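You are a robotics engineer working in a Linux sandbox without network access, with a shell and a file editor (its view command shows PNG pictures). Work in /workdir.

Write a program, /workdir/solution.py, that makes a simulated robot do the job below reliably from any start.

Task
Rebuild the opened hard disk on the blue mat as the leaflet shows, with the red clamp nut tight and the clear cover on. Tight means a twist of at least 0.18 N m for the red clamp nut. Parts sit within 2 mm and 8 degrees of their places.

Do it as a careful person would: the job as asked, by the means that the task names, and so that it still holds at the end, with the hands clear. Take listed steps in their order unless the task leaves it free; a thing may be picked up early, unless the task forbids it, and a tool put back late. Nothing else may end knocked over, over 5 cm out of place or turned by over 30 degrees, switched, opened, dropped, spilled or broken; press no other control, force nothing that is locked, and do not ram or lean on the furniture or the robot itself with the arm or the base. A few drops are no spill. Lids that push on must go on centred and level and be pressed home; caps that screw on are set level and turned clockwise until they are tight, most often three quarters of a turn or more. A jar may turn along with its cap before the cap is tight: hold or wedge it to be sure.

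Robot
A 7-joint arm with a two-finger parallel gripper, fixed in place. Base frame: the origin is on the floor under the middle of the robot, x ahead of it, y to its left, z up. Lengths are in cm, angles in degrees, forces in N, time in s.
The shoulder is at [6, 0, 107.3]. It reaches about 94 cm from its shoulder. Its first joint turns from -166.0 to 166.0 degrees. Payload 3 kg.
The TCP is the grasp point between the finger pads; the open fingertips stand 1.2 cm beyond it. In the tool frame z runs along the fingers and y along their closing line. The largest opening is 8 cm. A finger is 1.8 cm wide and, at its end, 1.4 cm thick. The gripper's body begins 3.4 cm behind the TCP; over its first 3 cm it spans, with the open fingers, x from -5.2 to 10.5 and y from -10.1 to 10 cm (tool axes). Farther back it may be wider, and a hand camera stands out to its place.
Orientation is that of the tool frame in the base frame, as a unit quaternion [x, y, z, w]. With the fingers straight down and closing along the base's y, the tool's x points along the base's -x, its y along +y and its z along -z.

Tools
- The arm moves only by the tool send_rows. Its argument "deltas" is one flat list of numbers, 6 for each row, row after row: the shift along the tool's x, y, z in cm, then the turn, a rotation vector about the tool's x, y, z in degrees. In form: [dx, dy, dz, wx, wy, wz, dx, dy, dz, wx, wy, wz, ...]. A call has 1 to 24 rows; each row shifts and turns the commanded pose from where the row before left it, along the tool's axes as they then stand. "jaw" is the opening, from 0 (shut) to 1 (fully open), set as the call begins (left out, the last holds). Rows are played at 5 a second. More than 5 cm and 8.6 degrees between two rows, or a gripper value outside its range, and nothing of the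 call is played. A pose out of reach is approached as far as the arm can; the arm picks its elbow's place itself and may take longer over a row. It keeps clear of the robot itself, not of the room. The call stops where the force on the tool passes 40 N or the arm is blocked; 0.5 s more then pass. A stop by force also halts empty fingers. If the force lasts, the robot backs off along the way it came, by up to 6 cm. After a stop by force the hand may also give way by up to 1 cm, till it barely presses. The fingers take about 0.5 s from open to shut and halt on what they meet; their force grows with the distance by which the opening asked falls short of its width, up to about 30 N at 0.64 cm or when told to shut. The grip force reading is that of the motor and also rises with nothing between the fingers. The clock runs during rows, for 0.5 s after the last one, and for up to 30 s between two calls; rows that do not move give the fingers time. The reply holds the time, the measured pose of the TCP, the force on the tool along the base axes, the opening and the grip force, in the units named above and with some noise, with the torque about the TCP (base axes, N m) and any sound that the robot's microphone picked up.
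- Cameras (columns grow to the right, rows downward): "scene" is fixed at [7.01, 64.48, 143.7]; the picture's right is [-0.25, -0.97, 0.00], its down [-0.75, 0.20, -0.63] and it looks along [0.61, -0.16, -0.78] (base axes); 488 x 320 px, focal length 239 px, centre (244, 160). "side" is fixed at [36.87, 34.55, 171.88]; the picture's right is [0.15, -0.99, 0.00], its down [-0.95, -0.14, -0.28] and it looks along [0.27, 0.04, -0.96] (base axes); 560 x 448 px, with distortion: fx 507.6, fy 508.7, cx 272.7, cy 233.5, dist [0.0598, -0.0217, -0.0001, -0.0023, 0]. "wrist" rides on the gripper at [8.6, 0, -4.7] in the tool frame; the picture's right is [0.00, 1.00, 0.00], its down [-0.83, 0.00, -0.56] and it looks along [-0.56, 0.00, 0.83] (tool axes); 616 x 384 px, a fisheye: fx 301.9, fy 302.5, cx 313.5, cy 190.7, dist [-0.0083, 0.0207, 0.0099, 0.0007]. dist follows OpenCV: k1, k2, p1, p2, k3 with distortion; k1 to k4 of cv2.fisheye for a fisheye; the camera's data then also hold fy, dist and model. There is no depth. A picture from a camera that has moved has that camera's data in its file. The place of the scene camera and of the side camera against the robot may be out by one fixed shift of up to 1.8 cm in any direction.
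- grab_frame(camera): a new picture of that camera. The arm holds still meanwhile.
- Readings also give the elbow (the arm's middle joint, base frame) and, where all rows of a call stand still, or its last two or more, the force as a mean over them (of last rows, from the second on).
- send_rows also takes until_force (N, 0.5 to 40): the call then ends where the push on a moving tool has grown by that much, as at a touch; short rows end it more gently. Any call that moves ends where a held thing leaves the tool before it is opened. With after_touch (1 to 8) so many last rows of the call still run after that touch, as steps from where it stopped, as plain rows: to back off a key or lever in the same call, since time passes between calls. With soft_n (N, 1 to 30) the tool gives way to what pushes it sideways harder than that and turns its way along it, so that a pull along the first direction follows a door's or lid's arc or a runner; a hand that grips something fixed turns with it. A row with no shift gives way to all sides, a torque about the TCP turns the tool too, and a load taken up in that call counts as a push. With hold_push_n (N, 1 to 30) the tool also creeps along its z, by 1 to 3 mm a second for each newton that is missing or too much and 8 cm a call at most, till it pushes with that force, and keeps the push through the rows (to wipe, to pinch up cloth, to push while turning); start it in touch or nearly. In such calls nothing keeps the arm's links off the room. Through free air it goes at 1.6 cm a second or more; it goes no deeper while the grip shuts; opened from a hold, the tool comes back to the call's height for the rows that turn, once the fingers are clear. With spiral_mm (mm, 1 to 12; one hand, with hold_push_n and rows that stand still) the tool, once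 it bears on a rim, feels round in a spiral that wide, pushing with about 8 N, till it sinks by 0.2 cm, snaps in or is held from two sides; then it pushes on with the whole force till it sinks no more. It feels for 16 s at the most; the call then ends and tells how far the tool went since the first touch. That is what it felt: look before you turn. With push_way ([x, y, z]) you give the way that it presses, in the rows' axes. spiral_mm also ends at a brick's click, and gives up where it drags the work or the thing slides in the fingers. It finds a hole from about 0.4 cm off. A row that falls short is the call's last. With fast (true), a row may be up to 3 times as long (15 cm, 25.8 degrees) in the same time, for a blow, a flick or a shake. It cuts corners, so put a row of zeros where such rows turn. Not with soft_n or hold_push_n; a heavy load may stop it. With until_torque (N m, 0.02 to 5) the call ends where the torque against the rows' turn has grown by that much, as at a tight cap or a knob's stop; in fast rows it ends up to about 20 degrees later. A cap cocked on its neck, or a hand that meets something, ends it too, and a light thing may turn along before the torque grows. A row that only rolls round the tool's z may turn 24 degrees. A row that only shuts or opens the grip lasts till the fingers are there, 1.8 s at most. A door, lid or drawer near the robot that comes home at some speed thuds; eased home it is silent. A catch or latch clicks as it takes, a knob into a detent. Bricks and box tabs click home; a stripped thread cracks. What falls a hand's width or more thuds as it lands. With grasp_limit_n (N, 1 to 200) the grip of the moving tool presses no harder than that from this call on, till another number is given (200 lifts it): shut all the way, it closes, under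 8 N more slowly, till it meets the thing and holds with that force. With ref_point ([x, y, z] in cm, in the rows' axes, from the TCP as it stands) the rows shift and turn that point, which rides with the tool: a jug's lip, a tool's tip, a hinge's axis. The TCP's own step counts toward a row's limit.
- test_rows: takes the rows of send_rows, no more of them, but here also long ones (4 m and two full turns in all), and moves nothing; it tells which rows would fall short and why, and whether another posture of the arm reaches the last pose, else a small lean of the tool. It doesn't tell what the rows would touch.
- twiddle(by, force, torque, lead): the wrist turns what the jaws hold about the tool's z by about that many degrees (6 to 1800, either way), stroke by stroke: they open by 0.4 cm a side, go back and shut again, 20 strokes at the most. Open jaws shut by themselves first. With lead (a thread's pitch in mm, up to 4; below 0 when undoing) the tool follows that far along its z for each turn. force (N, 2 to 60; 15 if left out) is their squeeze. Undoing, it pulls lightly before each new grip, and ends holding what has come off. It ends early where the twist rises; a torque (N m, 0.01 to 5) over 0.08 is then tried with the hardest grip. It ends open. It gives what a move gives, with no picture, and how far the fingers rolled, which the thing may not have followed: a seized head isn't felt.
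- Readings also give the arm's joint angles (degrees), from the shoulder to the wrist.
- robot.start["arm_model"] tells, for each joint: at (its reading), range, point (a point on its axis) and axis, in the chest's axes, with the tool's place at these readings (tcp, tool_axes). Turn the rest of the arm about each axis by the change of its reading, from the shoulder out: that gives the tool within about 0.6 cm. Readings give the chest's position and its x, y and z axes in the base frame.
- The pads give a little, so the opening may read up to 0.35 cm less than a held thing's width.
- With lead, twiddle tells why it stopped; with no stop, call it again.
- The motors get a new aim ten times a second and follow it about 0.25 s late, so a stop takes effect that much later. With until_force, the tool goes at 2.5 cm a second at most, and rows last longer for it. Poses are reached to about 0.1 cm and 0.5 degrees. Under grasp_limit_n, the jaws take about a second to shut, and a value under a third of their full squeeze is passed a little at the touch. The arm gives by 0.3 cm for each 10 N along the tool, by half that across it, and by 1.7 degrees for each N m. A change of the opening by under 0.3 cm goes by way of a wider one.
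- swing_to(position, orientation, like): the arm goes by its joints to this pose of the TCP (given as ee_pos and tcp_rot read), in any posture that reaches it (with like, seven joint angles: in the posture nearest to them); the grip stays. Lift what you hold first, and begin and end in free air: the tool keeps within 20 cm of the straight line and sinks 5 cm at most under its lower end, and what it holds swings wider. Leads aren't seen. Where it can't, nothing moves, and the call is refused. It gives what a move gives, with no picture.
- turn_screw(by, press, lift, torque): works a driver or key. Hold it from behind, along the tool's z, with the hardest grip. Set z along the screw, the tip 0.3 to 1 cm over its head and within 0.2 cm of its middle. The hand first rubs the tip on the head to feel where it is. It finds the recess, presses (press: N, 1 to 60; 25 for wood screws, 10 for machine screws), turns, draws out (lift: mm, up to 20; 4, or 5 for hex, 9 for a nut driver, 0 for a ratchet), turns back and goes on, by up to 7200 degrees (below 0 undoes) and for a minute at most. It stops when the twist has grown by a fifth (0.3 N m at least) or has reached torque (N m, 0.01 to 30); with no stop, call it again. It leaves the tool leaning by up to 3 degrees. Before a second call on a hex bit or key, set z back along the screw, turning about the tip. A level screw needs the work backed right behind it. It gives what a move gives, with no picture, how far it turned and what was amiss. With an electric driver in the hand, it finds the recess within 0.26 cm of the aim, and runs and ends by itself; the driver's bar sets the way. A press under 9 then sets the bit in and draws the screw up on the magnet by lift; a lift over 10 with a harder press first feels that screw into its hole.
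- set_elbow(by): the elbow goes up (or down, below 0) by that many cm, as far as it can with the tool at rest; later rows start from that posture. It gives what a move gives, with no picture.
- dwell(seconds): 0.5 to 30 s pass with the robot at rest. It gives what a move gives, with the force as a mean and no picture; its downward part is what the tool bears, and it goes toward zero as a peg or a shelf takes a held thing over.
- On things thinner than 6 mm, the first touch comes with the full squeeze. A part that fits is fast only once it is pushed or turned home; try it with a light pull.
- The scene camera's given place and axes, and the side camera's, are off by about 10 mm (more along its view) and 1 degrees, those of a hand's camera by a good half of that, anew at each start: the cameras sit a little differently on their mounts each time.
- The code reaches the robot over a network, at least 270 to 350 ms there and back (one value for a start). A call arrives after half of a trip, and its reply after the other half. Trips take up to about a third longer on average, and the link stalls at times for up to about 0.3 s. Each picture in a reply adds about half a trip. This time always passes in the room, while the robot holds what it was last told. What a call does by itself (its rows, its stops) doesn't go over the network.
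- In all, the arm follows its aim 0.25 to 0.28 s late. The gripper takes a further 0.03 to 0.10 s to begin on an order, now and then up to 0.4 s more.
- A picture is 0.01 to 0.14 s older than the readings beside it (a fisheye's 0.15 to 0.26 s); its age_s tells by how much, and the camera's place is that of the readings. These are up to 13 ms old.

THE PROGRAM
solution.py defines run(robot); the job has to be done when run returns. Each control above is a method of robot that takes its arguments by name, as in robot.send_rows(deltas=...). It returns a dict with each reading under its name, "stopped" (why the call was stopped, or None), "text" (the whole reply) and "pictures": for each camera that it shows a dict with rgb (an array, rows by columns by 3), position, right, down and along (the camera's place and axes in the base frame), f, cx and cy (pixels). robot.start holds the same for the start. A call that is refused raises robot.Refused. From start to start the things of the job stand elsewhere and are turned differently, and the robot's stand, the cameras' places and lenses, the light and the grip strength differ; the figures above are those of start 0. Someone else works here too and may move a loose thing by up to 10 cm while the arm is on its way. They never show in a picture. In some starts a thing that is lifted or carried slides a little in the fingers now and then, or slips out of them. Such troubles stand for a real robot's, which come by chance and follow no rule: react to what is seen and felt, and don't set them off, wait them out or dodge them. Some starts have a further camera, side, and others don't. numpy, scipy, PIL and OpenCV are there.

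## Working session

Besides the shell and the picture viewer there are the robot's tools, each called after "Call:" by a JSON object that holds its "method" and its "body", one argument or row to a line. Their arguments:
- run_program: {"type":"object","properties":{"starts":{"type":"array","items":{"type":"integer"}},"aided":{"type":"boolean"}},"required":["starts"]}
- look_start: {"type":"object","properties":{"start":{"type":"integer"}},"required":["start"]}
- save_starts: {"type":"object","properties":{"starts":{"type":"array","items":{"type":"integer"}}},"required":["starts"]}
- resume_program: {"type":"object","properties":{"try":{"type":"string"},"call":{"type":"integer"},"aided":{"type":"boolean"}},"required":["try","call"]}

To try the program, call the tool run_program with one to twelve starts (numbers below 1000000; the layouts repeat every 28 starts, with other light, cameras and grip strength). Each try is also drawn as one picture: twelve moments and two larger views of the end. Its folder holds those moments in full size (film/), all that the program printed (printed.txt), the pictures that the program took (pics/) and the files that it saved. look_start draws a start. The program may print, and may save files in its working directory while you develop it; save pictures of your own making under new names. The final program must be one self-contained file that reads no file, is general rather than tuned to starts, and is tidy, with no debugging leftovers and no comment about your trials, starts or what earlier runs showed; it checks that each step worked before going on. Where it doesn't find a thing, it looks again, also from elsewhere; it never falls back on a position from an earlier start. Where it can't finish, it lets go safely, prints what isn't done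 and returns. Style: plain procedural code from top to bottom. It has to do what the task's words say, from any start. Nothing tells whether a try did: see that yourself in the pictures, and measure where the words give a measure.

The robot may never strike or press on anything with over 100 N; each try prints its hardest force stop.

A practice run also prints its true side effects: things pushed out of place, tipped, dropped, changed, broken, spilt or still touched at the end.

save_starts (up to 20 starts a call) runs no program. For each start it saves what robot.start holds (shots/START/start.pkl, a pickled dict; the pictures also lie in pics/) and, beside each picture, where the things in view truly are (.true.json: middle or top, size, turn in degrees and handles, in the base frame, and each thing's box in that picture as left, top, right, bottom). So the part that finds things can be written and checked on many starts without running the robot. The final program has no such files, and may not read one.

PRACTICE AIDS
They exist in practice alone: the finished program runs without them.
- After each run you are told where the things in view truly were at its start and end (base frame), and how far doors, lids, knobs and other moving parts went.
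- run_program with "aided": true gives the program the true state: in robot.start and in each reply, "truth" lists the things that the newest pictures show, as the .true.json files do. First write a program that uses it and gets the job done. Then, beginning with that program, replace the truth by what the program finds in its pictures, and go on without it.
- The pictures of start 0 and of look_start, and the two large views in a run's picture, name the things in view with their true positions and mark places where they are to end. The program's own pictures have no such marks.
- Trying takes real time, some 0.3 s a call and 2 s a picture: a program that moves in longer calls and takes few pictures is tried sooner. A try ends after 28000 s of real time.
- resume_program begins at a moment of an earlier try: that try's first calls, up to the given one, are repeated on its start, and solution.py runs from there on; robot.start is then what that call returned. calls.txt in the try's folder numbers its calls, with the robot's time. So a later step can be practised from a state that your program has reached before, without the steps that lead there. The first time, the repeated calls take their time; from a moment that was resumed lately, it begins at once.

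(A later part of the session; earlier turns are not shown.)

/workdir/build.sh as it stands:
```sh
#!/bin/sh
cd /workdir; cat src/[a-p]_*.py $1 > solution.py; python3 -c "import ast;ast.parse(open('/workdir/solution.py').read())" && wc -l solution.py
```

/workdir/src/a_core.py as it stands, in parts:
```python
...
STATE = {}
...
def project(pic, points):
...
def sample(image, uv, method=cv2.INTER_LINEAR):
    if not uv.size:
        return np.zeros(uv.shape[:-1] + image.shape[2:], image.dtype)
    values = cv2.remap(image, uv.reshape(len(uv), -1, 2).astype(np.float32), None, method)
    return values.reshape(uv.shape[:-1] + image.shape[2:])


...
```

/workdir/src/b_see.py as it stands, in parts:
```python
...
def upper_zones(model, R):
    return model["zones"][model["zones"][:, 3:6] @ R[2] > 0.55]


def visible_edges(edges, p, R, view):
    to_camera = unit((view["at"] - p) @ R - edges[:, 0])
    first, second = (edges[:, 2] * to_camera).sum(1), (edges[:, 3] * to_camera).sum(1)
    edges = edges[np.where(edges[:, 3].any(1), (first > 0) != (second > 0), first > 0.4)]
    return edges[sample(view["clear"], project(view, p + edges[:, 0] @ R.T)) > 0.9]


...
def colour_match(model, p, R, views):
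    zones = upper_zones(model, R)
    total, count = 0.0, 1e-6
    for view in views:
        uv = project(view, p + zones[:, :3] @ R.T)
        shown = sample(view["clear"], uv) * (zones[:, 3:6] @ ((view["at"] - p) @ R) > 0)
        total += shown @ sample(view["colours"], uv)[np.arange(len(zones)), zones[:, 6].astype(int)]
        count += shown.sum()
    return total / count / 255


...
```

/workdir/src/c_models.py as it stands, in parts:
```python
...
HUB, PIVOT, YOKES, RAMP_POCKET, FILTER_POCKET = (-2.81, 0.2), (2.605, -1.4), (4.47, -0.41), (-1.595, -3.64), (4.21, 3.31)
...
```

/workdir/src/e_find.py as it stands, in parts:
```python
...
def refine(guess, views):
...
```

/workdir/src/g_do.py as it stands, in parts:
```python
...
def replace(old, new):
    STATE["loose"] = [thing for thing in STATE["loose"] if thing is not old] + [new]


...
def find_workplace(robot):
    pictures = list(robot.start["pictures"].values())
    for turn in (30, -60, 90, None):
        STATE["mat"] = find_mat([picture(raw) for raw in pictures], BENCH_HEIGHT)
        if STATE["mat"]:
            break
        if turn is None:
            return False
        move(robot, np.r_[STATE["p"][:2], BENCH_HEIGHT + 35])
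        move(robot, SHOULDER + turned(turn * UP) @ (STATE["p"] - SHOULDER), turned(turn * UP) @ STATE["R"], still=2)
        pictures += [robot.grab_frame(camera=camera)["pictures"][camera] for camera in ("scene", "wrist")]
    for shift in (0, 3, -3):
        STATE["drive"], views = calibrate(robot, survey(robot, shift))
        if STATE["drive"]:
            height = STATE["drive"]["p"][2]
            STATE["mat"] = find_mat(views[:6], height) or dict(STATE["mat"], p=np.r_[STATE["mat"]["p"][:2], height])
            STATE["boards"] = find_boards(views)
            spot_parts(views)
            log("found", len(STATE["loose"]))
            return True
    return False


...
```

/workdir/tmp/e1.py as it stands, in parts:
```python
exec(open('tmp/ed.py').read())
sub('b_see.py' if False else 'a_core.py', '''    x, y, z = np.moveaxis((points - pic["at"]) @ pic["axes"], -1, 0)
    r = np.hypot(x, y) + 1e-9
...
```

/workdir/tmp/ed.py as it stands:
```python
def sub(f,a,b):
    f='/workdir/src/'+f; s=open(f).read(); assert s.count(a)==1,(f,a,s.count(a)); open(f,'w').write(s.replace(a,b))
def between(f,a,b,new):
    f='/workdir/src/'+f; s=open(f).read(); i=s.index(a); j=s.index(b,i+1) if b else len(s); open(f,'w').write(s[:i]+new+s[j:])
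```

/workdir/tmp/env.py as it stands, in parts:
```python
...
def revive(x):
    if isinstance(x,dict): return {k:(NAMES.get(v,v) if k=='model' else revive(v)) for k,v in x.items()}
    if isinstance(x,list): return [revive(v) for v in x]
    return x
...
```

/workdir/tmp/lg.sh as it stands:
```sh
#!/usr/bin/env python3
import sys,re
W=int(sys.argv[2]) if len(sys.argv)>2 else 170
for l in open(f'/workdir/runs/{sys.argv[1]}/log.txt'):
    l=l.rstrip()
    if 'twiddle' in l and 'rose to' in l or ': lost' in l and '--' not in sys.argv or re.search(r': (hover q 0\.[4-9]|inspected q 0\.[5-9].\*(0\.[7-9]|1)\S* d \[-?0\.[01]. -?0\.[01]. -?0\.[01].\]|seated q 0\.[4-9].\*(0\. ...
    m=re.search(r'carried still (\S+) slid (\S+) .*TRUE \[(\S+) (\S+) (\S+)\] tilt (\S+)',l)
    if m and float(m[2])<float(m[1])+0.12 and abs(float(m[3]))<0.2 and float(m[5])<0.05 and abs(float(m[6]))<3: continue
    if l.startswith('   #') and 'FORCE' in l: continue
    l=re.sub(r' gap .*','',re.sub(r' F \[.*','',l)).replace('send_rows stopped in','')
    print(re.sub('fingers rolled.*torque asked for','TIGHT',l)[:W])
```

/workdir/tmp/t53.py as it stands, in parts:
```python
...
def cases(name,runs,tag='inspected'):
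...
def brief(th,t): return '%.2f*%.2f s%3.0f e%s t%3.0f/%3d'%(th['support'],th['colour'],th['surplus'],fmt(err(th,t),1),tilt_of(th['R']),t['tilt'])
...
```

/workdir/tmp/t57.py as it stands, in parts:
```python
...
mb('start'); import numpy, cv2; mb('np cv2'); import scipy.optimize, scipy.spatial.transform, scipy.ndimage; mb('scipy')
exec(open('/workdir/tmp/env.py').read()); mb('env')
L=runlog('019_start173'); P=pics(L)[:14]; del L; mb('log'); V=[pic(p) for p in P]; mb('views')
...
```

```bash
cd /workdir; for d in runs/030_*; do echo == $d; tmp/lg.sh $(basename $d) 150; done
```

```text
== runs/030_start227
95 #34 p16 orange r: plan head  MOVE 0.6(0.1 0.4 0.0) w1.6 L0.00 lean 0/0 tilt 0
337 #162 p53 platter: lowered [0.02 0.04 -0.53] 1.15
338 #163 p53 platter: lowered [-0.03 -0.02 -0.03] 1.12
604 #267 p82 red clam: seated q 0.81*1.00 d [-0.02 -0.01 -0.33] r [0 -0 0]
== runs/030_start237
237 #109 p38 spacer r: inspected q 0.41*0.57 d [-0.02 0.02 -0.02] r [0 0 -0]
271 #127 p47 spacer r: searched 12
301 #133 p50 spacer r: inspected q 0.48*0.59 d [0.00 -0.02 -0.03] r [-0 0 0]
588 #249 p84 red clam: seated q 0.81*1.00 d [0.02 -0.01 -0.31] r [-0 -0 0]
647 #283 p95 head sta: inspected q 0.75*0.98 TRUE [-0.1 0.0 0.1] z 75.9 tilt 180/180 d [-0.00 -0.01 -0.00] r [0 -0 -0]
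647 #283 p95 head sta: plan head  MOVE 0.7(0.3 0.4 0.0) w7.3 L0.00 lean 0/0 tilt 179
685 #304 p101 head sta: inspected q 0.78*0.87 TRUE [-0.1 -0.1 0.1] z 75.9 tilt 180/180 d [0.07 -0.03 0.00] r [-0 0 -0]
685 #304 p101 head sta: plan head  MOVE -20.5(7.4 0.3 3.9) w1.6 L0.15 lean 24/80 tilt 74
705 #314 p104 head sta: carried still 0.00 slid 0.00 n 0 [0.00 0.00 -0.15] TRUE [-0.04 0.20 -0.17] tilt 7
730 #328 p107 head sta: inspected q 0.09*0.01 TRUE [3.4 -1.5 -2.4] z 75.9 tilt 0/90 d [0.02 -1.53 -0.05] r [-11 -15 -19]
762 #346 p116 head sta: searched 12
902 #415 p138 white fi: carried still 0.71 slid 0.71 n 54 [-0.00 -0.00 -0.01] TRUE [0.05 0.01 -0.12] tilt 3
965 #447 p148 clear co: seated q 0.44*1.00 d [0.10 0.15 0.05] r [-2 2 -1]
== runs/030_start238
96 #34 p16 orange r: inspected q 0.79*0.93 TRUE [-0.1 0.0 0.1] z 77.1 tilt 22/22 d [-0.00 -0.01 0.00] r [1 -0 -0]
96 #34 p16 orange r: plan head  MOVE 5.5(4.3 0.8 0.4) w1.6 L0.00 lean 3/25 tilt 0
594 #262 p81 red clam: seated q 0.85*1.00 d [0.01 0.00 -0.26] r [-0 -0 -0]
== runs/030_start242
183 #81 p29 platter: seated q 0.80*0.95 TRUE [-0.1 -0.1 0.2] z 76.8 tilt 0/0 d [-0.01 -0.01 -0.08] r [0 0 0]
519 #221 p72 red clam: seated q 0.89*1.00 d [0.01 0.01 -0.28] r [0 -0 0]
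579 #255 p83 head sta: no plan
594 #261 p86 head sta: plan clear MOVE 0.2(0.0 0.2 0.0) w2.2 L0.00 lean 0/0 tilt 0
640 #290 p95 head sta: plan head  MOVE 23.5(10.7 10.5 2.4) w7.3 L0.15 lean 43/43 tilt 0
== runs/030_start245
95 #34 p16 orange r: plan orang MOVE 0.3(0.1 0.1 0.0) w1.4 L0.00 lean 0/0 tilt 0
586 #251 p79 red clam: seated q 0.82*1.00 d [0.02 0.01 -0.29] r [0 -0 0]
646 #281 p90 head sta: plan head  MOVE 1.6(1.4 0.2 0.0) w7.3 L0.00 lean 0/0 tilt 0
799 #362 p115 white fi: carried still 0.71 slid 0.71 n 55 [-0.00 0.00 -0.00] TRUE [0.05 0.02 -0.11] tilt 3
== runs/030_start247
94 #34 p16 orange r: inspected q 0.80*0.97 TRUE [-0.2 0.1 0.1] z 77.1 tilt 16/16 d [-0.00 -0.02 -0.04] r [1 -0 -0]
94 #34 p16 orange r: plan head  MOVE 4.3(2.2 2.1 0.0) w1.6 L0.00 lean 16/0 tilt 0
164 #72 p28 orange r: lowered [0.04 0.04 -0.36] 0.21
584 #263 p81 red clam: seated q 0.80*1.00 d [-0.00 -0.01 -0.35] r [-0 0 -0]
== runs/030_start249
198 #92 p32 spacer r: inspected q 0.63*0.71 TRUE [0.1 0.0 0.0] z 77.2 tilt 0/6 d [0.03 -0.06 0.14] r [-4 5 1]
216 #101 p35 spacer r: carried still 0.71 slid 0.71 n 37 [-0.00 0.00 -0.00] TRUE [-0.07 -0.03 0.02] tilt 6
240 #115 p38 spacer r: inspected q 0.44*0.58 d [0.00 0.03 0.07] r [-0 0 -0]
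273 #133 p47 spacer r: searched 12
303 #139 p50 spacer r: inspected q 0.49*0.59 d [-0.00 -0.01 -0.01] r [-0 -0 0]
402 #190 p66 spacer r: seated q 0.65*0.82 d [0.01 -0.02 0.10] r [-0 0 0]
442 #212 p72 platter: lowered [0.03 0.00 -0.56] 0.31
607 #260 p84 red clam: seated q 0.74*0.82 d [0.00 -0.01 -0.32] r [0 -0 0]
702 #312 p100 head sta: seated q 0.83*0.82 d [0.02 -0.04 0.12] r [0 -0 1]
== runs/030_start250
109 #44 p19 orange r: carried still 0.74 slid 0.72 n 38 [0.00 0.00 -0.01] TRUE [-0.01 0.06 -0.17] tilt 3
125 #54 p21 orange r: seated q 0.93*1.00 TRUE [0.0 -0.1 0.0] z 77.1 tilt 12/13 d [0.01 -0.06 0.13] r [-13 1 0]
130 #56 p22 orange r: inspected q 0.87*0.97 TRUE [0.0 -0.1 0.0] z 77.1 tilt 12/167 d [-0.13 0.23 1.59] r [167 -0 1]
147 #64 p26 orange r: all round q 0.78*1.00 TRUE [0.0 -0.1 0.0] z 77.1 tilt 12/13 d [0.03 -0.06 0.14] r [-13 0 0]
176 #81 p29 orange r: lowered [-0.01 0.04 -0.40] 0.28
178 #82 p29 orange r: lowered [-0.01 -0.01 -0.01] 0.27
184 #87 p29 orange r: lowered [-0.02 0.06 -0.14] 0.30
186 #88 p29 orange r: lowered [0.05 -0.05 0.01] 0.31
187 #89 p29 orange r: lowered [0.00 0.01 0.00] 0.31
195 #95 p29 orange r: lowered [0.01 -0.02 -0.27] 0.26
202 #101 p29 orange r: lowered [0.02 0.09 -0.09] 0.23
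209 #107 p29 orange r: lowered [0.03 0.06 0.07] 0.30
211 #108 p29 orange r: lowered [-0.01 -0.04 -0.04] 0.26
212 #109 p29 orange r: lowered [0.00 0.00 -0.01] 0.25
219 #115 p29 orange r: lowered [0.01 0.02 -0.04] 0.34
221 #116 p29 orange r: lowered [0.00 0.00 0.00] 0.34
227 #121 p29 orange r: lowered [0.02 0.00 -0.21] 0.33
229 #122 p29 orange r: lowered [-0.02 0.00 0.00] 0.33
236 #128 p29 orange r: lowered [-0.02 0.04 -0.39] 0.22
238 #129 p29 orange r: lowered [0.01 0.01 0.00] 0.22
311 #159 p37 platter: slow jaw 8 6.94
683 #314 p83 red clam: seated q 0.82*1.00 d [0.02 0.00 -0.28] r [0 -0 0]
754 #348 p95 head sta: hover q 0.05*0.00 TRUE [6.3 4.0 0.1] z 75.9 tilt 0/0 d [0.02 -0.02 -0.00] r [0 -0 -0]
764 #354 p98 head sta: inspected q 0.05*0.00 TRUE [7.6 5.1 0.3] z 75.9 tilt 0/0 d [0.04 -1.74 -0.25] r [-0 0 -11]
797 #372 p107 head sta: searched 12
1013 #479 p139 clear co: seated q 0.42*0.71 d [0.03 -0.17 0.04] r [-3 -0 -0]
```

```bash
cd /workdir; cat tmp/env.py; cat tmp/t53.py
```

```text
import pickle,glob,time,sys,os
for f in ('a_core','b_see','c_models'): exec(open(f'/workdir/src/{f}.py').read())
MODELS = {"orange head ramp": RAMP, "platter": PLATTER, "spacer ring": SPACER, "red clamp nut": NUT,
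          "silver magnet yoke": SILVER_YOKE, "head stack": HEAD, "blue magnet yoke": BLUE_YOKE,
          "white air filter": FILTER, "clear service cover": COVER}
np.set_printoptions(precision=2,suppress=True,linewidth=200)
STATE.update({'camera error':np.zeros(6),'gain':np.ones(3,np.float32)})
def dev(r):
    l=r['last']; R=Rotation.from_quat(l['tcp_rot']).as_matrix(); raw=r['pictures']['wrist']
    v=develop(raw,np.array(l['ee_pos'])+STATE.get('bias',np.array([0,0,-0.1])),R,l['finger_gap']); v['truth']=r.get('truth'); v['last']=l
    return v
def save(n,im): cv2.imwrite(n,np.clip(im,0,255).astype(np.uint8)[...,::-1])
def overlay(view,model,p,R,size=160,zoom=3,at=None,reach=1.5):
    c=project(view,(p if at is None else at)[None])[0]; M=np.float32([[-zoom,0,zoom*(size/2+c[0])],[0,-zoom,zoom*(size/2+c[1])]])
    im=cv2.warpAffine(255*(np.clip(view['rgb'],0,255)/255)**0.8,M,(size*zoom,size*zoom),flags=cv2.INTER_CUBIC)
    if model is None: return im
    e=visible_edges(model['edges'],p,R,view)
    if len(e):
        h,a,w,o=edge_hits(e,p,R,view,reach)
        for uv,ww,oo in zip(project(view,p+e[:,0]@R.T),w,o):
            x,y=M@np.r_[uv,1]; cv2.circle(im,(int(round(x)),int(round(y))),1,(0,255,0) if ww>0.3 and oo<0.8 else (255,0,255),-1)
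    return im
def tile(ims,n):
    ims=list(ims)+[ims[0]*0]*(-len(ims)%n)
    return np.vstack([np.hstack(ims[i:i+n]) for i in range(0,len(ims),n)])
for f in sorted(glob.glob('/workdir/src/[d-p]_*.py')): exec(open(f).read())
import json
def from_png(f,gap=8):
    raw=json.load(open(f[:-4]+'.json')); raw['rgb']=cv2.imread(f)[...,::-1].copy()
    A=picture(raw)['axes']; R=A@np.array([[0,1,0],[-0.8271,0,-0.5621],[-0.5621,0,0.8271]]); p=np.array(raw['position'])-R@MOUNT
    v=develop(raw,p,R,gap); v['tool']=(p,R); return v
DATA=[59,60,62,63,65,66,69,70,77,79,81]
def load(s,run='010'):
    d=pickle.load(open(f'/workdir/runs/{run}_start{s}/data.pkl','rb')); STATE.update({'camera error':d['error'],'bias':d['bias'],'mat':d['mat'],'drive':d['drive']}); return d
def groups(d,name):
    G={}
    for r in d['log']:
        if isinstance(r['tag'],tuple) and name in r['tag'][0]: G.setdefault(tuple(r['tag'][1]),[]).append(r)
    out=[]
    for c,rs in G.items():
        t=min([t for t in rs[-1]['truth'] if t['name']==rs[-1]['tag'][0]],key=lambda t:np.linalg.norm(np.array(t['centre'])-c))
        out.append((t,[dev(r) for r in rs]))
    return out
def true_pose(t,dz=0):
    n=t['name']; R=turned((t['yaw']+90*('yoke' in n))*UP); c=np.array(t['centre'],float); h={'orange head ramp':1.5,'platter':.13,'spacer ring':.4,'red clamp nut':.75,'silver magnet yoke':1.0,'blue magnet yoke':.55,'head stack':1.4,'white air filter':1.6,'clear service cover':4.25}[n]
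    if t['tilt']>170: R=R@turned([180,0,0])
    return c+R@np.array([0.88*(n=='head stack'),0,-h/2])+[0,0,dz],R
def residuals(model,g,V):
    out=[]
    for v in V:
        E=model['edges']; tc=unit((v['at']-g['p'])@g['R']-E[:,0]); ok=((E[:,2]*tc).sum(1)>0)!=((E[:,3]*tc).sum(1)>0); ok&=sample(v['clear'],project(v,g['p']+E[:,0]@g['R'].T))>.9
        idx=np.nonzero(ok)[0]; e=E[idx]
        if not len(e): continue
        h,a,w,o=edge_hits(e,g['p'],g['R'],v,3); P=g['p']+e[:,0]@g['R'].T; uv=project(v,P); n=unit(e[:,4]*[1,1,0])
        J=[((project(v,P+0.01*d@g['R'].T)-uv)*a).sum(1)/0.01 for d in (n,UP)]
        out.append(np.c_[idx,((h-uv)*a).sum(1),w,J[0],J[1]])
    return np.vstack(out)
def report(model,res):
    E=model['edges']; r=np.vstack(res); idx=r[:,0].astype(int)
    key=[('vert',) if e[1,2] else (round(e[0,2],2),tuple(e[5]),bool(e[3].any()),round(float((e[0,:2]@unit(e[4,:2]))*2))/2) for e in E]
    for k in dict.fromkeys(key):
        m=np.array([key[i]==k for i in idx]); q=r[m&(r[:,2]>0.3)]
        if len(q)<15: continue
        x=least_squares(lambda x:np.r_[q[:,1]-q[:,3:]@x,x*3],[0,0],loss='cauchy',f_scale=0.4); 
        print('    ',str(k).replace('np.float64',''),'n',m.sum(),'hit %.2f'%(len(q)/m.sum()),'out %.3f dz %.3f'%tuple(x.x),'mad %.2f'%np.median(np.abs(x.fun)))
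def sets(n,runs=('016_start113','016_start114','017_start118','017_start93','017_start98'),tag='inspected'):
    for run in runs:
        L=runlog(run); seen=[]
        for e in L:
            if 'raw' in e: seen.append(e)
            elif e['tag']==tag and e['items'][0]['model'] is MODELS[n] and e['items'][0]['support']>0.35:
                th=e['items'][0]; t=min([t for t in seen[-1]['truth'] if t['name']==n],key=lambda t:np.linalg.norm(t['centre']-th['p']))
                yield run[-3:],t,STATE['mat']['p'][2],th,[pic(x) for x in seen[-3 if tag=='inspected' else -2:]]
NAMES={m['name']:m for m in PARTS+[DRIVE]}
def revive(x):
    if isinstance(x,dict): return {k:(NAMES.get(v,v) if k=='model' else revive(v)) for k,v in x.items()}
    if isinstance(x,list): return [revive(v) for v in x]
    return x
def runlog(name):
    d=pickle.load(open(glob.glob(f'/workdir/runs/*{name}/data.pkl')[-1] if '/' not in name else name,'rb')); STATE.update(revive(d['state'])); return revive(d['log'])
def pic(e):
    raw=dict(e['raw']); raw['rgb']=cv2.imdecode(raw['rgb'],1); return dev(dict(last=e['last'],pictures=dict(wrist=raw),truth=e['truth']))
def pics(L): return [e for e in L if 'raw' in e]
def events(L,tag,step=None):
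    last=None
    for e in L:
        if 'raw' in e: last=e
        elif e['tag']==tag and (step is None or step in e['step']): yield e,last
def held_pose_v(v,grip):
    p,R=v['tool']; return p-R@grip['R'].T@grip['p'],R@grip['R'].T
def crop(v,model,p,R,box=(200,230,430,384),zoom=2):
    im=cv2.resize(255*(np.clip(v['rgb'][box[1]:box[3],box[0]:box[2]],0,255)/255)**0.8,None,fx=zoom,fy=zoom,interpolation=cv2.INTER_CUBIC)
    if model is None: return im
    e=visible_edges(model['edges'],p,R,v)
    if len(e):
        h,a,w,o=edge_hits(e,p,R,v,1.5)
        for uv,ww,oo in zip(project(v,p+e[:,0]@R.T),w,o):
            x,y=(uv-box[:2]+0.5)*zoom-0.5; cv2.circle(im,(int(round(x)),int(round(y))),1,(0,255,0) if ww>0.3 and oo<0.8 else (255,0,255),-1)
    return im
exec(open('/workdir/tmp/t33.py').read().split("if __name__")[0])
def cases(name,runs,tag='inspected'):
    for run in runs:
        try: L=runlog(run)
        except Exception: continue
        seen=[]
        for e in L:
            if 'raw' in e: seen.append(e)
            elif e['tag']==tag and e['items'][0]['model']['name']==name:
                th,guess=e['items']; ts=[t for s in seen[-3:] for t in s['truth'] or [] if t['name']==TRUTH.get(name,name)]
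                if ts: yield run[-3:],len(seen)-1,min(ts,key=lambda t:np.linalg.norm(t['centre']-th['p'])),th,guess,[pic(x) for x in seen[-3 if tag=='inspected' else -2:]]
RUNS=[r[5:] for r in sorted(glob.glob('runs/018_*')+glob.glob('runs/019_*')+glob.glob('runs/025_*'))]
def err(th,t): return np.array(t['centre'])-middle_of(th)+0.88*th['R'][:,0]*(th['model'] is HEAD)
def brief(th,t): return '%.2f*%.2f s%3.0f e%s t%3.0f/%3d'%(th['support'],th['colour'],th['surplus'],fmt(err(th,t),1),tilt_of(th['R']),t['tilt'])
if __name__=='__main__':
  for run,i,t,th,guess,V in cases(sys.argv[1],RUNS+['017_start125','017_start97'][:0]):
    print(run,i,brief(th,t),'->',brief(measure(guess,V),t),flush=True)
```

```bash
cd /workdir; for s in 237 249 242 245; do grep -E "spacer r: (insp|seated|hover)" runs/030_start$s/log.txt | cut -c1-120; echo; done; grep -hE "clear co: (insp|seated)" runs/030_*/log.txt | cut -c1-120
```

```text
197 #88 p32 spacer r: inspected q 0.73*0.84 d [0.01 -0.01 0.01] r [0 0 -0] 
205 #90 p33 spacer r: hover q 0.81*1.00 d [-0.02 -0.00 -0.00] r [0 0 -0] 
234 #107 p37 spacer r: seated q 0.46*0.66 d [-0.02 0.03 -0.04] r [0 0 0] 
237 #109 p38 spacer r: inspected q 0.41*0.57 d [-0.02 0.02 -0.02] r [0 0 -0] 
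295 #131 p49 spacer r: seated q 0.45*0.60 d [0.01 -0.02 -0.00] r [-0 -0 -0] 
301 #133 p50 spacer r: inspected q 0.48*0.59 d [0.00 -0.02 -0.03] r [-0 0 0] 
367 #168 p61 spacer r: inspected q 0.76*1.00 d [-0.01 0.01 -0.03] r [0 -0 -0] 
373 #170 p62 spacer r: hover q 0.87*1.00 d [0.02 -0.02 -0.00] r [0 0 0] 
402 #188 p66 spacer r: seated q 0.61*0.75 d [0.02 -0.01 0.00] r [0 0 0] 

198 #92 p32 spacer r: inspected q 0.63*0.71 TRUE [0.1 0.0 0.0] z 77.2 tilt 0/6 d [0.03 -0.06 0.14] r [-4 5 1] 
206 #94 p33 spacer r: hover q 0.50*1.00 TRUE [0.0 0.1 0.0] z 77.2 tilt 0/6 d [0.07 -0.02 -0.00] r [-0 -0 -0] 
236 #113 p37 spacer r: seated q 0.48*0.67 d [-0.00 0.04 0.03] r [-0 0 0] 
240 #115 p38 spacer r: inspected q 0.44*0.58 d [0.00 0.03 0.07] r [-0 0 -0] 
296 #137 p49 spacer r: seated q 0.47*0.62 d [0.00 -0.02 -0.01] r [-0 -0 0] 
303 #139 p50 spacer r: inspected q 0.49*0.59 d [-0.00 -0.01 -0.01] r [-0 -0 0] 
366 #170 p61 spacer r: inspected q 0.59*0.70 d [-0.02 -0.04 0.06] r [0 0 -0] 
373 #172 p62 spacer r: hover q 0.63*1.00 d [0.05 -0.01 -0.00] r [0 0 -0] 
402 #190 p66 spacer r: seated q 0.65*0.82 d [0.01 -0.02 0.10] r [-0 0 0] 

194 #87 p32 spacer r: inspected q 0.87*1.00 d [0.00 0.00 -0.02] r [0 0 -0] 
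199 #89 p33 spacer r: hover q 0.91*1.00 d [0.00 -0.01 -0.00] r [0 -0 -0] 
226 #104 p37 spacer r: seated q 0.48*0.67 d [0.02 -0.03 0.02] r [0 0 0] 
229 #106 p38 spacer r: inspected q 0.49*0.67 d [0.01 -0.02 -0.01] r [0 0 -0] 
293 #140 p49 spacer r: inspected q 0.84*1.00 d [-0.01 0.01 -0.00] r [0 0 -0] 
298 #142 p50 spacer r: hover q 0.89*1.00 d [-0.01 -0.01 -0.00] r [0 0 0] 
325 #159 p54 spacer r: seated q 0.62*0.79 d [0.01 0.03 0.02] r [0 0 0] 

242 #106 p38 spacer r: inspected q 0.80*1.00 d [0.00 0.00 -0.02] r [0 0 0] 
248 #108 p39 spacer r: hover q 0.74*1.00 d [0.00 0.00 -0.00] r [0 0 -0] 
276 #124 p43 spacer r: seated q 0.48*0.64 d [0.02 -0.02 0.06] r [0 0 -0] 
280 #126 p44 spacer r: inspected q 0.46*0.65 d [0.00 -0.02 0.02] r [0 0 -0] 
343 #157 p55 spacer r: inspected q 0.80*1.00 d [0.00 0.02 0.00] r [0 0 0] 
348 #159 p56 spacer r: hover q 0.82*1.00 d [-0.00 0.01 -0.00] r [0 0 0] 
378 #178 p60 spacer r: seated q 0.60*0.66 d [0.05 0.01 0.05] r [0 0 0] 
382 #180 p61 spacer r: inspected q 0.61*0.70 d [0.03 0.01 0.03] r [0 0 0] 

814 #385 p117 clear co: inspected q 0.52*0.95 d [-0.02 -0.02 0.00] r [-0 0 -0] 
851 #404 p122 clear co: seated q 0.41*0.98 d [-0.00 -0.01 -0.04] r [-0 0 -0] 
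859 #407 p123 clear co: inspected q 0.44*0.99 d [-0.00 0.01 -0.01] r [-0 0 -0] 
929 #429 p143 clear co: inspected q 0.51*0.93 d [-0.02 0.00 -0.00] r [-0 -0 -0] 
965 #447 p148 clear co: seated q 0.44*1.00 d [0.10 0.15 0.05] r [-2 2 -1] 
972 #449 p149 clear co: inspected q 0.39*1.00 d [-0.01 0.03 0.01] r [0 0 -1] 
804 #378 p116 clear co: inspected q 0.63*1.00 d [-0.01 0.00 -0.00] r [0 0 -0] 
842 #400 p121 clear co: seated q 0.51*0.92 d [0.01 0.02 0.05] r [-0 -0 0] 
846 #402 p122 clear co: inspected q 0.49*0.95 d [0.01 0.03 0.03] r [-0 -0 -0] 
826 #396 p125 clear co: inspected q 0.67*1.00 d [-0.02 0.01 0.00] r [0 -0 -0] 
865 #418 p130 clear co: seated q 0.51*0.98 d [0.04 -0.02 0.02] r [-0 0 -0] 
869 #420 p131 clear co: inspected q 0.49*0.99 d [0.04 -0.03 0.04] r [-0 0 -0] 
828 #378 p120 clear co: inspected q 0.62*0.93 d [-0.00 0.01 -0.00] r [-0 0 -0] 
866 #399 p125 clear co: seated q 0.50*0.99 d [0.00 0.06 0.02] r [-0 0 0] 
870 #401 p126 clear co: inspected q 0.50*0.99 d [0.00 0.06 0.03] r [-0 0 -0] 
779 #372 p116 clear co: inspected q 0.58*0.99 d [-0.04 -0.00 -0.00] r [-0 0 -0] 
817 #392 p121 clear co: seated q 0.40*1.00 d [0.05 -0.01 0.05] r [-0 0 0] 
821 #394 p122 clear co: inspected q 0.45*1.00 d [0.04 0.00 0.03] r [0 0 0] 
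812 #373 p119 clear co: inspected q 0.55*1.00 d [-0.02 -0.01 -0.00] r [-0 -0 0] 
853 #396 p124 clear co: seated q 0.37*0.91 d [0.02 0.04 0.05] r [-0 0 -2] 
857 #398 p125 clear co: inspected q 0.36*0.75 d [0.03 0.04 0.06] r [-0 0 -2] 
976 #459 p134 clear co: inspected q 0.54*0.90 d [-0.01 -0.00 -0.00] r [-0 0 0] 
1013 #479 p139 clear co: seated q 0.42*0.71 d [0.03 -0.17 0.04] r [-3 -0 -0] 
1021 #482 p140 clear co: inspected q 0.38*0.74 d [0.01 0.03 0.04] r [0 -0 1] 
```

```bash
cd /workdir; cat > tmp/e2.py <<'EOF'
exec(open('tmp/ed.py').read())
sub('b_see.py', '''def visible_edges(edges, p, R, view):
''', '''def in_sight(points, view):
    shown = sample(view["clear"], project(view, points)) > 0.9
    if "spindle" in STATE:
        to_top, ray = STATE["spindle"] - points, view["at"] - points
        along = np.clip((to_top * ray)[:, :2].sum(1) / (ray * ray)[:, :2].sum(1), 0, np.maximum(to_top[:, 2], 0) / np.abs(ray[:, 2]))
        shown &= (along == 0) | (np.linalg.norm((to_top - along[:, None] * ray)[:, :2], axis=1) > 0.93)
    return shown


def visible_edges(edges, p, R, view):
''')
sub('b_see.py', '''    return edges[sample(view["clear"], project(view, p + edges[:, 0] @ R.T)) > 0.9]
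''', '''    return edges[in_sight(p + edges[:, 0] @ R.T, view)]
''')
sub('b_see.py', '''        uv = project(view, p + zones[:, :3] @ R.T)
        shown = sample(view["clear"], uv) * (zones[:, 3:6] @ ((view["at"] - p) @ R) > 0)
        total += shown @ sample(view["colours"], uv)[np.arange(len(zones)), zones[:, 6].astype(int)]
''', '''        shown = in_sight(points, view) & (zones[:, 3:6] @ ((view["at"] - p) @ R) > 0)
        total += sample(view["colours"], project(view, points))[shown, zones[shown, 6].astype(int)].sum()
''')
sub('b_see.py', '''    zones = upper_zones(model, R)
    total, count = 0.0, 1e-6
''', '''    zones = upper_zones(model, R)
    points = p + zones[:, :3] @ R.T
    total, count = 0.0, 1e-6
''')
sub('g_do.py', '''            height = STATE["drive"]["p"][2]
''', '''            height = STATE["drive"]["p"][2]
            STATE["spindle"] = STATE["drive"]["p"] + STATE["drive"]["R"] @ np.r_[HUB, 3.45]
''')
EOF
python3 tmp/e2.py
python3 - <<'EOF'
s=open('/workdir/tmp/env.py').read()
s=s.replace("STATE.update(revive(d['state'])); return revive(d['log'])","STATE.update(revive(d['state'])); STATE['spindle']=STATE['drive']['p']+STATE['drive']['R']@np.r_[HUB,3.45]; return revive(d['log'])")
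open('/workdir/tmp/env.py','w').write(s)
EOF
cat > tmp/t58.py <<'EOF'
exec(open('/workdir/tmp/t53.py').read().split("if __name__")[0])
RUNS=[r[5:] for r in sorted(glob.glob('runs/030_*'))]
for name in sys.argv[1:]:
  for run,i,t,th,guess,V in cases(name,RUNS,'seated'):
    print(run,i,brief(th,t),'->',brief(refine(guess,V),t),flush=True)
EOF
python3 tmp/t58.py "spacer ring" platter "red clamp nut"
```

```text
Traceback (most recent call last):
  File "/workdir/tmp/t58.py", line 1, in <module>
    exec(open('/workdir/tmp/t53.py').read().split("if __name__")[0])
    ~~~~^^^^^^^^^^^^^^^^^^^^^^^^^^^^^^^^^^^^^^^^^^^^^^^^^^^^^^^^^^^^
  File "<string>", line 1
    exec(open('/workdir/tmp/t33.py').read().split("
                                                  ^
SyntaxError: unterminated string literal (detected at line 1)
```

```bash
cd /workdir; sed -i '1s/.*/exec(open("\/workdir\/tmp\/t53.py").read().split("\\nif __name__")[0])/' tmp/t58.py; python3 tmp/t58.py "spacer ring" platter "red clamp nut"
```

```text
227 46 0.53*0.67 s 14 e[0.0 -0.1 -0.0] t  0/  0 -> 0.73*1.00 s 24 e[0.0 -0.1 -0.0] t  0/  0
227 63 0.57*0.81 s 18 e[0.0 -0.1 -0.0] t  0/  0 -> 0.77*1.00 s 31 e[0.1 -0.1 -0.0] t  0/  0
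237 37 0.46*0.66 s  8 e[-0.1 -0.0 0.1] t  0/  0 -> 0.69*0.96 s 21 e[-0.1 -0.0 0.1] t  0/  0
237 49 0.45*0.60 s  6 e[-0.1 -0.0 0.0] t  0/  0 -> 0.67*0.90 s 20 e[-0.1 -0.0 0.0] t  0/  0
237 66 0.61*0.75 s 23 e[-0.1 0.0 -0.5] t  0/  0 -> 0.76*1.00 s 29 e[-0.1 0.0 -0.5] t  0/  0
238 46 0.46*0.68 s  8 e[-0.1 0.0 0.0] t  0/  0 -> 0.68*0.99 s 20 e[-0.1 0.0 0.0] t  0/  0
238 63 0.63*0.77 s 25 e[-0.1 0.0 0.0] t  0/  0 -> 0.78*1.00 s 30 e[-0.1 0.0 0.0] t  0/  0
242 37 0.48*0.67 s 10 e[-0.1 -0.0 0.1] t  0/  0 -> 0.70*1.00 s 23 e[-0.1 -0.0 0.1] t  0/  0
242 54 0.62*0.79 s 23 e[-0.1 -0.1 -0.5] t  0/  0 -> 0.79*1.00 s 31 e[-0.1 -0.1 -0.4] t  0/  0
245 43 0.48*0.64 s  9 e[-0.1 -0.1 -0.1] t  0/  0 -> 0.67*0.95 s 20 e[-0.1 -0.1 -0.1] t  0/  0
245 60 0.60*0.66 s 22 e[-0.0 -0.1 0.0] t  0/  0 -> 0.71*0.88 s 24 e[-0.0 -0.1 0.0] t  0/  0
247 46 0.50*0.67 s 11 e[-0.2 0.0 0.0] t  0/  0 -> 0.69*1.00 s 21 e[-0.2 0.0 0.0] t  0/  0
247 63 0.61*0.79 s 23 e[-0.1 0.1 0.1] t  0/  0 -> 0.79*1.00 s 32 e[-0.1 0.1 0.1] t  0/  0
249 37 0.48*0.67 s  9 e[0.0 -0.0 0.1] t  0/  0 -> 0.69*1.00 s 21 e[0.0 -0.0 0.1] t  0/  0
249 49 0.47*0.62 s  9 e[0.0 0.0 0.0] t  0/  0 -> 0.72*0.92 s 24 e[0.0 -0.0 0.1] t  0/  0
249 66 0.65*0.82 s 27 e[0.1 0.0 0.1] t  0/  0 -> 0.80*1.00 s 35 e[0.1 0.0 0.1] t  0/  0
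250 47 0.47*0.66 s  8 e[-0.0 -0.1 0.0] t  0/  0 -> 0.66*0.98 s 20 e[-0.0 -0.0 0.0] t  0/  0
250 64 0.60*0.82 s 22 e[-0.0 -0.1 0.0] t  0/  0 -> 0.74*1.00 s 30 e[-0.0 -0.1 0.0] t  0/  0
227 38 0.75*1.00 s 52 e[0.1 -0.1 0.1] t  0/  0 -> 0.82*1.00 s 54 e[0.1 -0.1 0.1] t  0/  0
227 55 0.68*1.00 s 43 e[0.1 -0.1 0.0] t  0/  0 -> 0.78*1.00 s 50 e[0.1 -0.1 0.0] t  0/  0
227 72 0.61*1.00 s 32 e[0.0 -0.1 0.0] t  0/  0 -> 0.66*1.00 s 34 e[0.0 -0.1 -0.0] t  0/  0
237 29 0.80*1.00 s 60 e[-0.1 0.0 0.1] t  0/  0 -> 0.89*1.00 s 63 e[-0.1 0.0 0.1] t  0/  0
237 58 0.77*1.00 s 55 e[-0.1 -0.0 0.1] t  0/  0 -> 0.87*1.00 s 60 e[-0.1 -0.0 0.1] t  0/  0
237 74 0.66*1.00 s 40 e[-0.1 0.0 0.1] t  0/  0 -> 0.73*1.00 s 42 e[-0.1 -0.0 0.1] t  0/  0
238 38 0.80*0.99 s 60 e[-0.1 -0.0 0.1] t  0/  0 -> 0.89*0.99 s 62 e[-0.1 -0.0 0.1] t  0/  0
238 55 0.76*0.99 s 54 e[-0.1 -0.0 0.1] t  0/  0 -> 0.84*0.99 s 57 e[-0.1 -0.0 0.1] t  0/  0
238 71 0.75*0.99 s 52 e[-0.1 -0.1 0.0] t  0/  0 -> 0.82*0.99 s 55 e[-0.1 -0.1 0.0] t  0/  0
242 29 0.80*0.95 s 60 e[-0.1 -0.1 0.2] t  0/  0 -> 0.90*0.95 s 64 e[-0.1 -0.1 0.2] t  0/  0
242 46 0.79*0.96 s 59 e[-0.1 -0.1 0.2] t  0/  0 -> 0.90*0.96 s 64 e[-0.1 -0.1 0.2] t  0/  0
242 62 0.76*0.98 s 54 e[-0.1 -0.0 0.1] t  0/  0 -> 0.86*0.98 s 59 e[-0.1 -0.0 0.1] t  0/  0
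245 35 0.76*1.00 s 54 e[-0.0 0.0 0.1] t  0/  0 -> 0.86*1.00 s 59 e[-0.0 0.0 0.1] t  0/  0
245 52 0.77*1.00 s 55 e[-0.1 -0.0 0.0] t  0/  0 -> 0.87*1.00 s 61 e[-0.1 -0.0 0.0] t  0/  0
245 69 0.74*1.00 s 51 e[-0.1 -0.0 -0.0] t  0/  0 -> 0.83*1.00 s 55 e[-0.1 -0.0 -0.0] t  0/  0
247 38 0.72*1.00 s 48 e[-0.1 -0.0 0.1] t  0/  0 -> 0.81*1.00 s 52 e[-0.1 -0.0 0.1] t  0/  0
247 55 0.70*1.00 s 46 e[-0.1 0.1 0.1] t  0/  0 -> 0.78*1.00 s 49 e[-0.1 0.1 0.1] t  0/  0
247 71 0.70*0.96 s 45 e[-0.1 0.1 0.0] t  0/  0 -> 0.78*0.96 s 49 e[-0.1 0.1 0.1] t  0/  0
249 29 0.73*1.00 s 49 e[0.0 -0.0 0.2] t  0/  0 -> 0.81*1.00 s 52 e[0.0 -0.0 0.2] t  0/  0
249 58 0.64*1.00 s 36 e[0.1 -0.1 0.1] t  0/  0 -> 0.72*1.00 s 42 e[0.1 -0.1 0.1] t  0/  0
249 74 0.69*1.00 s 44 e[0.0 -0.0 0.1] t  0/  0 -> 0.76*1.00 s 46 e[0.0 -0.0 0.1] t  0/  0
250 39 0.70*1.00 s 46 e[-0.0 -0.1 0.1] t  0/  0 -> 0.79*1.00 s 49 e[-0.0 -0.1 0.1] t  0/  0
250 56 0.69*1.00 s 44 e[-0.0 -0.1 0.0] t  0/  0 -> 0.79*1.00 s 50 e[-0.0 -0.1 0.0] t  0/  0
250 73 0.63*1.00 s 35 e[-0.1 -0.0 0.1] t  0/  0 -> 0.69*1.00 s 37 e[-0.1 -0.0 0.1] t  0/  0
227 80 0.88*1.00 s 53 e[0.1 -0.1 0.0] t  0/  0 -> 0.88*1.00 s 53 e[0.1 -0.1 0.0] t  0/  0
227 82 0.81*1.00 s 45 e[0.1 -0.1 0.1] t  0/  0 -> 0.81*1.00 s 45 e[0.1 -0.1 0.1] t  0/  0
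237 82 0.89*1.00 s 54 e[-0.1 -0.0 0.2] t  0/  0 -> 0.89*1.00 s 54 e[-0.1 -0.0 0.2] t  0/  0
237 84 0.81*1.00 s 45 e[-0.1 0.0 0.1] t  0/  0 -> 0.81*1.00 s 45 e[-0.1 0.0 0.1] t  0/  0
238 79 0.93*1.00 s 58 e[-0.1 0.0 0.1] t  0/  0 -> 0.93*1.00 s 58 e[-0.1 0.0 0.1] t  0/  0
238 81 0.85*1.00 s 49 e[-0.1 -0.0 0.1] t  0/  0 -> 0.85*1.00 s 49 e[-0.1 -0.0 0.1] t  0/  0
242 70 0.89*1.00 s 53 e[-0.1 -0.1 0.2] t  0/  0 -> 0.89*1.00 s 53 e[-0.1 -0.1 0.2] t  0/  0
242 72 0.89*1.00 s 53 e[-0.1 -0.1 0.1] t  0/  0 -> 0.89*1.00 s 53 e[-0.1 -0.1 0.1] t  0/  0
245 77 0.89*0.99 s 53 e[-0.1 0.0 0.0] t  0/  0 -> 0.89*0.99 s 53 e[-0.1 0.0 0.0] t  0/  0
245 79 0.82*1.00 s 46 e[-0.1 0.0 0.1] t  0/  0 -> 0.82*1.00 s 46 e[-0.1 0.0 0.1] t  0/  0
247 79 0.92*1.00 s 57 e[-0.1 0.1 0.1] t  0/  0 -> 0.92*1.00 s 57 e[-0.1 0.1 0.1] t  0/  0
247 81 0.80*1.00 s 44 e[-0.1 0.1 0.2] t  0/  0 -> 0.81*1.00 s 44 e[-0.1 0.1 0.2] t  0/  0
249 82 0.85*1.00 s 49 e[0.1 0.0 0.1] t  0/  0 -> 0.85*1.00 s 49 e[0.1 0.0 0.1] t  0/  0
249 84 0.74*0.82 s 37 e[0.1 0.0 0.2] t  0/  0 -> 0.74*0.82 s 37 e[0.1 0.0 0.2] t  0/  0
250 81 0.88*1.00 s 53 e[-0.0 -0.0 0.1] t  0/  0 -> 0.88*1.00 s 53 e[-0.0 -0.0 0.1] t  0/  0
250 83 0.82*1.00 s 46 e[-0.0 -0.0 0.1] t  0/  0 -> 0.82*1.00 s 46 e[-0.0 -0.0 0.1] t  0/  0
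```

```bash
cd /workdir; grep -n "orange r" -A0 runs/030_start250/log.txt | cut -c1-200 | head -40; grep -h "orange r: \(gripped\|carried\|lowered\)" runs/030_start2{27,37,38,42,45,47,49}/log.txt | cut -c1-170
```

```text
2:92 #34 p16 orange r: inspected q 0.77*1.00 d [0.01 0.01 0.03] r [0 0 3] 
3:92 #34 p16 orange r: plan orang fit 2.6(2.0 0.2 0.3) w1.0 L0.00 lean 0/0 tilt 0 
4:98 #36 p17 orange r: hover q 0.72*1.00 d [0.05 -0.01 -0.00] r [-0 0 -0] 
5:104 #41 p18 orange r: gripped TRUE [0.04 0.06 -0.19] tilt 4 gap 0.92 F [0.0 0.1 0.2] 
6:109 #44 p19 orange r: carried still 0.74 slid 0.72 n 38 [0.00 0.00 -0.01] TRUE [-0.01 0.06 -0.17] tilt 3 gap 0.92 F [0.2 -0.2 -0.1] 
7:116 #48 p19 orange r: lowered [0.04 -0.03 -0.42] 0.13 gap 0.92 F [-0.5 1.0 2.0] 
8:125 #54 p21 orange r: seated q 0.93*1.00 TRUE [0.0 -0.1 0.0] z 77.1 tilt 12/13 d [0.01 -0.06 0.13] r [-13 1 0] 
9:130 #56 p22 orange r: inspected q 0.87*0.97 TRUE [0.0 -0.1 0.0] z 77.1 tilt 12/167 d [-0.13 0.23 1.59] r [167 -0 1] 
10:147 #64 p26 orange r: all round q 0.78*1.00 TRUE [0.0 -0.1 0.0] z 77.1 tilt 12/13 d [0.03 -0.06 0.14] r [-13 0 0] 
11:147 #64 p26 orange r: plan orang fit 9.8(7.2 2.2 0.5) w1.0 L0.00 lean 27/24 tilt 0 
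12:153 #66 p27 orange r: hover q 0.90*1.00 TRUE [-0.0 -0.1 0.0] z 77.1 tilt 12/13 d [0.02 0.00 0.00] r [0 0 -0] 
--
14:162 #72 p28 orange r: gripped TRUE [-0.00 0.05 -0.00] tilt -2 gap 0.92 F [-0.1 -0.4 0.0] 
15:167 #75 p29 orange r: carried still 0.86 slid 0.86 n 36 [0.00 0.00 -0.01] TRUE [-0.03 0.04 -0.02] tilt 2 gap 0.92 F [0.4 0.1 -0.5] 
--
17:176 #81 p29 orange r: lowered [-0.01 0.04 -0.40] 0.28 gap 0.91 F [-0.6 -0.5 -0.1] 
--
19:178 #82 p29 orange r: lowered [-0.01 -0.01 -0.01] 0.27 gap 0.91 F [-0.4 -0.5 0.2] 
--
21:184 #87 p29 orange r: lowered [-0.02 0.06 -0.14] 0.30 gap 0.91 F [-0.5 0.1 -0.4] 
--
23:186 #88 p29 orange r: lowered [0.05 -0.05 0.01] 0.31 gap 0.91 F [-0.7 0.5 0.1] 
--
25:187 #89 p29 orange r: lowered [0.00 0.01 0.00] 0.31 gap 0.91 F [-0.8 -0.6 0.5] 
26:195 #95 p29 orange r: lowered [0.01 -0.02 -0.27] 0.26 gap 0.91 F [0.1 -0.8 3.7] 
27:202 #101 p29 orange r: lowered [0.02 0.09 -0.09] 0.23 gap 0.91 F [0.6 0.6 4.5] 
--
29:209 #107 p29 orange r: lowered [0.03 0.06 0.07] 0.30 gap 0.91 F [-0.2 -0.8 1.5] 
--
31:211 #108 p29 orange r: lowered [-0.01 -0.04 -0.04] 0.26 gap 0.91 F [-0.6 -0.1 0.0] 
--
33:212 #109 p29 orange r: lowered [0.00 0.00 -0.01] 0.25 gap 0.91 F [0.4 0.5 0.5] 
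--
35:219 #115 p29 orange r: lowered [0.01 0.02 -0.04] 0.34 gap 0.91 F [-0.1 -0.1 0.0] 
--
37:221 #116 p29 orange r: lowered [0.00 0.00 0.00] 0.34 gap 0.91 F [-0.1 0.2 1.0] 
--
39:227 #121 p29 orange r: lowered [0.02 0.00 -0.21] 0.33 gap 0.91 F [0.4 -0.6 0.3] 
--
41:229 #122 p29 orange r: lowered [-0.02 0.00 0.00] 0.33 gap 0.91 F [0.4 0.0 0.9] 
111 #42 p18 orange r: gripped TRUE [-0.11 -0.04 -0.05] tilt -0 gap 1.43 F [0.1 -0.0 0.4] 
118 #45 p19 orange r: carried still 0.78 slid 0.77 n 54 [-0.00 0.00 -0.00] TRUE [0.03 -0.03 -0.08] tilt -0 gap 1.43 F [0.6 0.5 -0.8] 
127 #51 p19 orange r: lowered [0.05 -0.01 -0.44] -0.05 gap 1.43 F [0.1 0.6 0.1] 
168 #73 p27 orange r: gripped TRUE [0.07 -0.01 -0.07] tilt -0 gap 0.94 F [-0.1 0.0 0.1] 
173 #76 p28 orange r: carried still 0.78 slid 0.78 n 37 [0.00 0.00 0.00] TRUE [0.12 -0.03 -0.07] tilt 1 gap 0.94 F [0.1 -0.1 -0.4] 
178 #79 p28 orange r: lowered [0.02 0.02 -0.46] 0.13 gap 0.94 F [-0.7 -0.3 2.8] 
102 #41 p18 orange r: gripped TRUE [0.00 -0.07 -0.23] tilt -0 gap 0.94 F [-0.2 0.1 -0.1] 
112 #45 p19 orange r: carried still 0.76 slid 0.76 n 40 [0.00 -0.00 -0.01] TRUE [-0.12 0.07 -0.21] tilt -0 gap 0.94 F [0.3 0.5 -0.5] 
121 #51 p19 orange r: lowered [-0.01 0.05 -0.46] 0.09 gap 0.94 F [0.2 0.0 -0.3] 
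111 #41 p18 orange r: gripped TRUE [0.03 -0.09 -0.08] tilt -0 gap 1.47 F [0.0 -0.2 -0.1] 
117 #44 p19 orange r: carried still 0.86 slid 0.84 n 48 [-0.00 -0.00 -0.04] TRUE [0.02 -0.03 -0.07] tilt 1 gap 1.47 F [0.2 0.1 -1.0] 
124 #49 p19 orange r: lowered [0.03 0.02 -0.29] 0.02 gap 1.47 F [0.0 0.1 -1.2] 
163 #70 p27 orange r: gripped TRUE [0.07 -0.06 -0.21] tilt -0 gap 0.97 F [-0.2 -0.0 -0.1] 
173 #74 p28 orange r: carried still 0.76 slid 0.74 n 39 [0.00 -0.00 -0.01] TRUE [-0.13 0.01 -0.24] tilt -0 gap 0.97 F [0.0 0.4 -0.2] 
182 #80 p28 orange r: lowered [-0.12 0.01 -0.73] -0.02 gap 0.97 F [-0.1 -0.3 -0.1] 
106 #41 p18 orange r: gripped TRUE [0.04 -0.07 -0.17] tilt -0 gap 0.95 F [0.1 0.0 0.2] 
114 #44 p19 orange r: carried still 0.78 slid 0.78 n 35 [-0.00 -0.00 -0.01] TRUE [-0.04 0.07 -0.20] tilt -0 gap 0.95 F [0.3 0.2 -0.4] 
118 #46 p19 orange r: lowered [0.00 -0.01 -0.60] 0.01 gap 0.95 F [0.6 -0.5 0.3] 
107 #40 p18 orange r: gripped TRUE [0.09 -0.02 -0.16] tilt -0 gap 1.36 F [-0.1 0.1 0.0] 
115 #43 p19 orange r: carried still 0.86 slid 0.86 n 27 [0.02 -0.01 -0.00] TRUE [0.06 0.05 -0.09] tilt -0 gap 1.36 F [0.2 0.1 -0.6] 
121 #47 p19 orange r: lowered [0.04 -0.03 -0.27] 0.01 gap 1.36 F [-0.4 0.4 0.2] 
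150 #62 p24 orange r: gripped TRUE [0.00 -0.04 -0.16] tilt -0 gap 0.99 F [0.1 0.1 0.0] 
159 #66 p25 orange r: carried still 0.86 slid 0.86 n 41 [-0.00 -0.00 -0.00] TRUE [-0.06 0.04 -0.17] tilt -0 gap 0.99 F [0.1 0.1 -0.6] 
164 #68 p25 orange r: lowered [0.03 -0.02 -0.64] -0.01 gap 0.99 F [0.2 -0.3 0.1] 
108 #40 p18 orange r: gripped TRUE [-0.17 -0.00 -0.11] tilt 0 gap 1.46 F [0.2 0.1 0.1] 
114 #43 p19 orange r: carried still 0.77 slid 0.76 n 50 [-0.00 0.00 -0.00] TRUE [-0.09 0.04 -0.16] tilt 1 gap 1.46 F [-0.0 0.2 -0.8] 
118 #46 p19 orange r: lowered [0.01 0.00 -0.21] 0.03 gap 1.46 F [-0.2 -0.2 -0.1] 
151 #66 p27 orange r: gripped TRUE [-0.09 0.11 -0.19] tilt -0 gap 0.98 F [-0.0 0.3 0.1] 
159 #69 p28 orange r: carried still 0.60 slid 0.60 n 22 [0.00 -0.00 0.01] TRUE [0.08 0.03 -0.16] tilt -0 gap 0.98 F [-0.3 0.3 -0.2] 
164 #72 p28 orange r: lowered [0.04 0.04 -0.36] 0.21 gap 0.98 F [-1.6 -0.8 3.8] 
170 #78 p28 orange r: lowered [-0.02 -0.02 -0.27] -0.08 gap 0.98 F [0.3 0.7 0.6] 
102 #43 p18 orange r: gripped TRUE [-0.01 -0.10 -0.26] tilt -0 gap 0.92 F [-0.0 -0.1 0.1] 
109 #46 p19 orange r: carried still 0.73 slid 0.71 n 33 [0.00 -0.00 -0.02] TRUE [0.06 0.01 -0.27] tilt -0 gap 0.92 F [-0.3 0.1 -0.5] 
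115 #50 p19 orange r: lowered [-0.02 0.02 -0.63] -0.00 gap 0.92 F [-0.2 -1.1 0.1] 
```

```bash
cd /workdir; ./build.sh "src/x_debug.py src/x_drop.py"
```

```text
1422 solution.py
```

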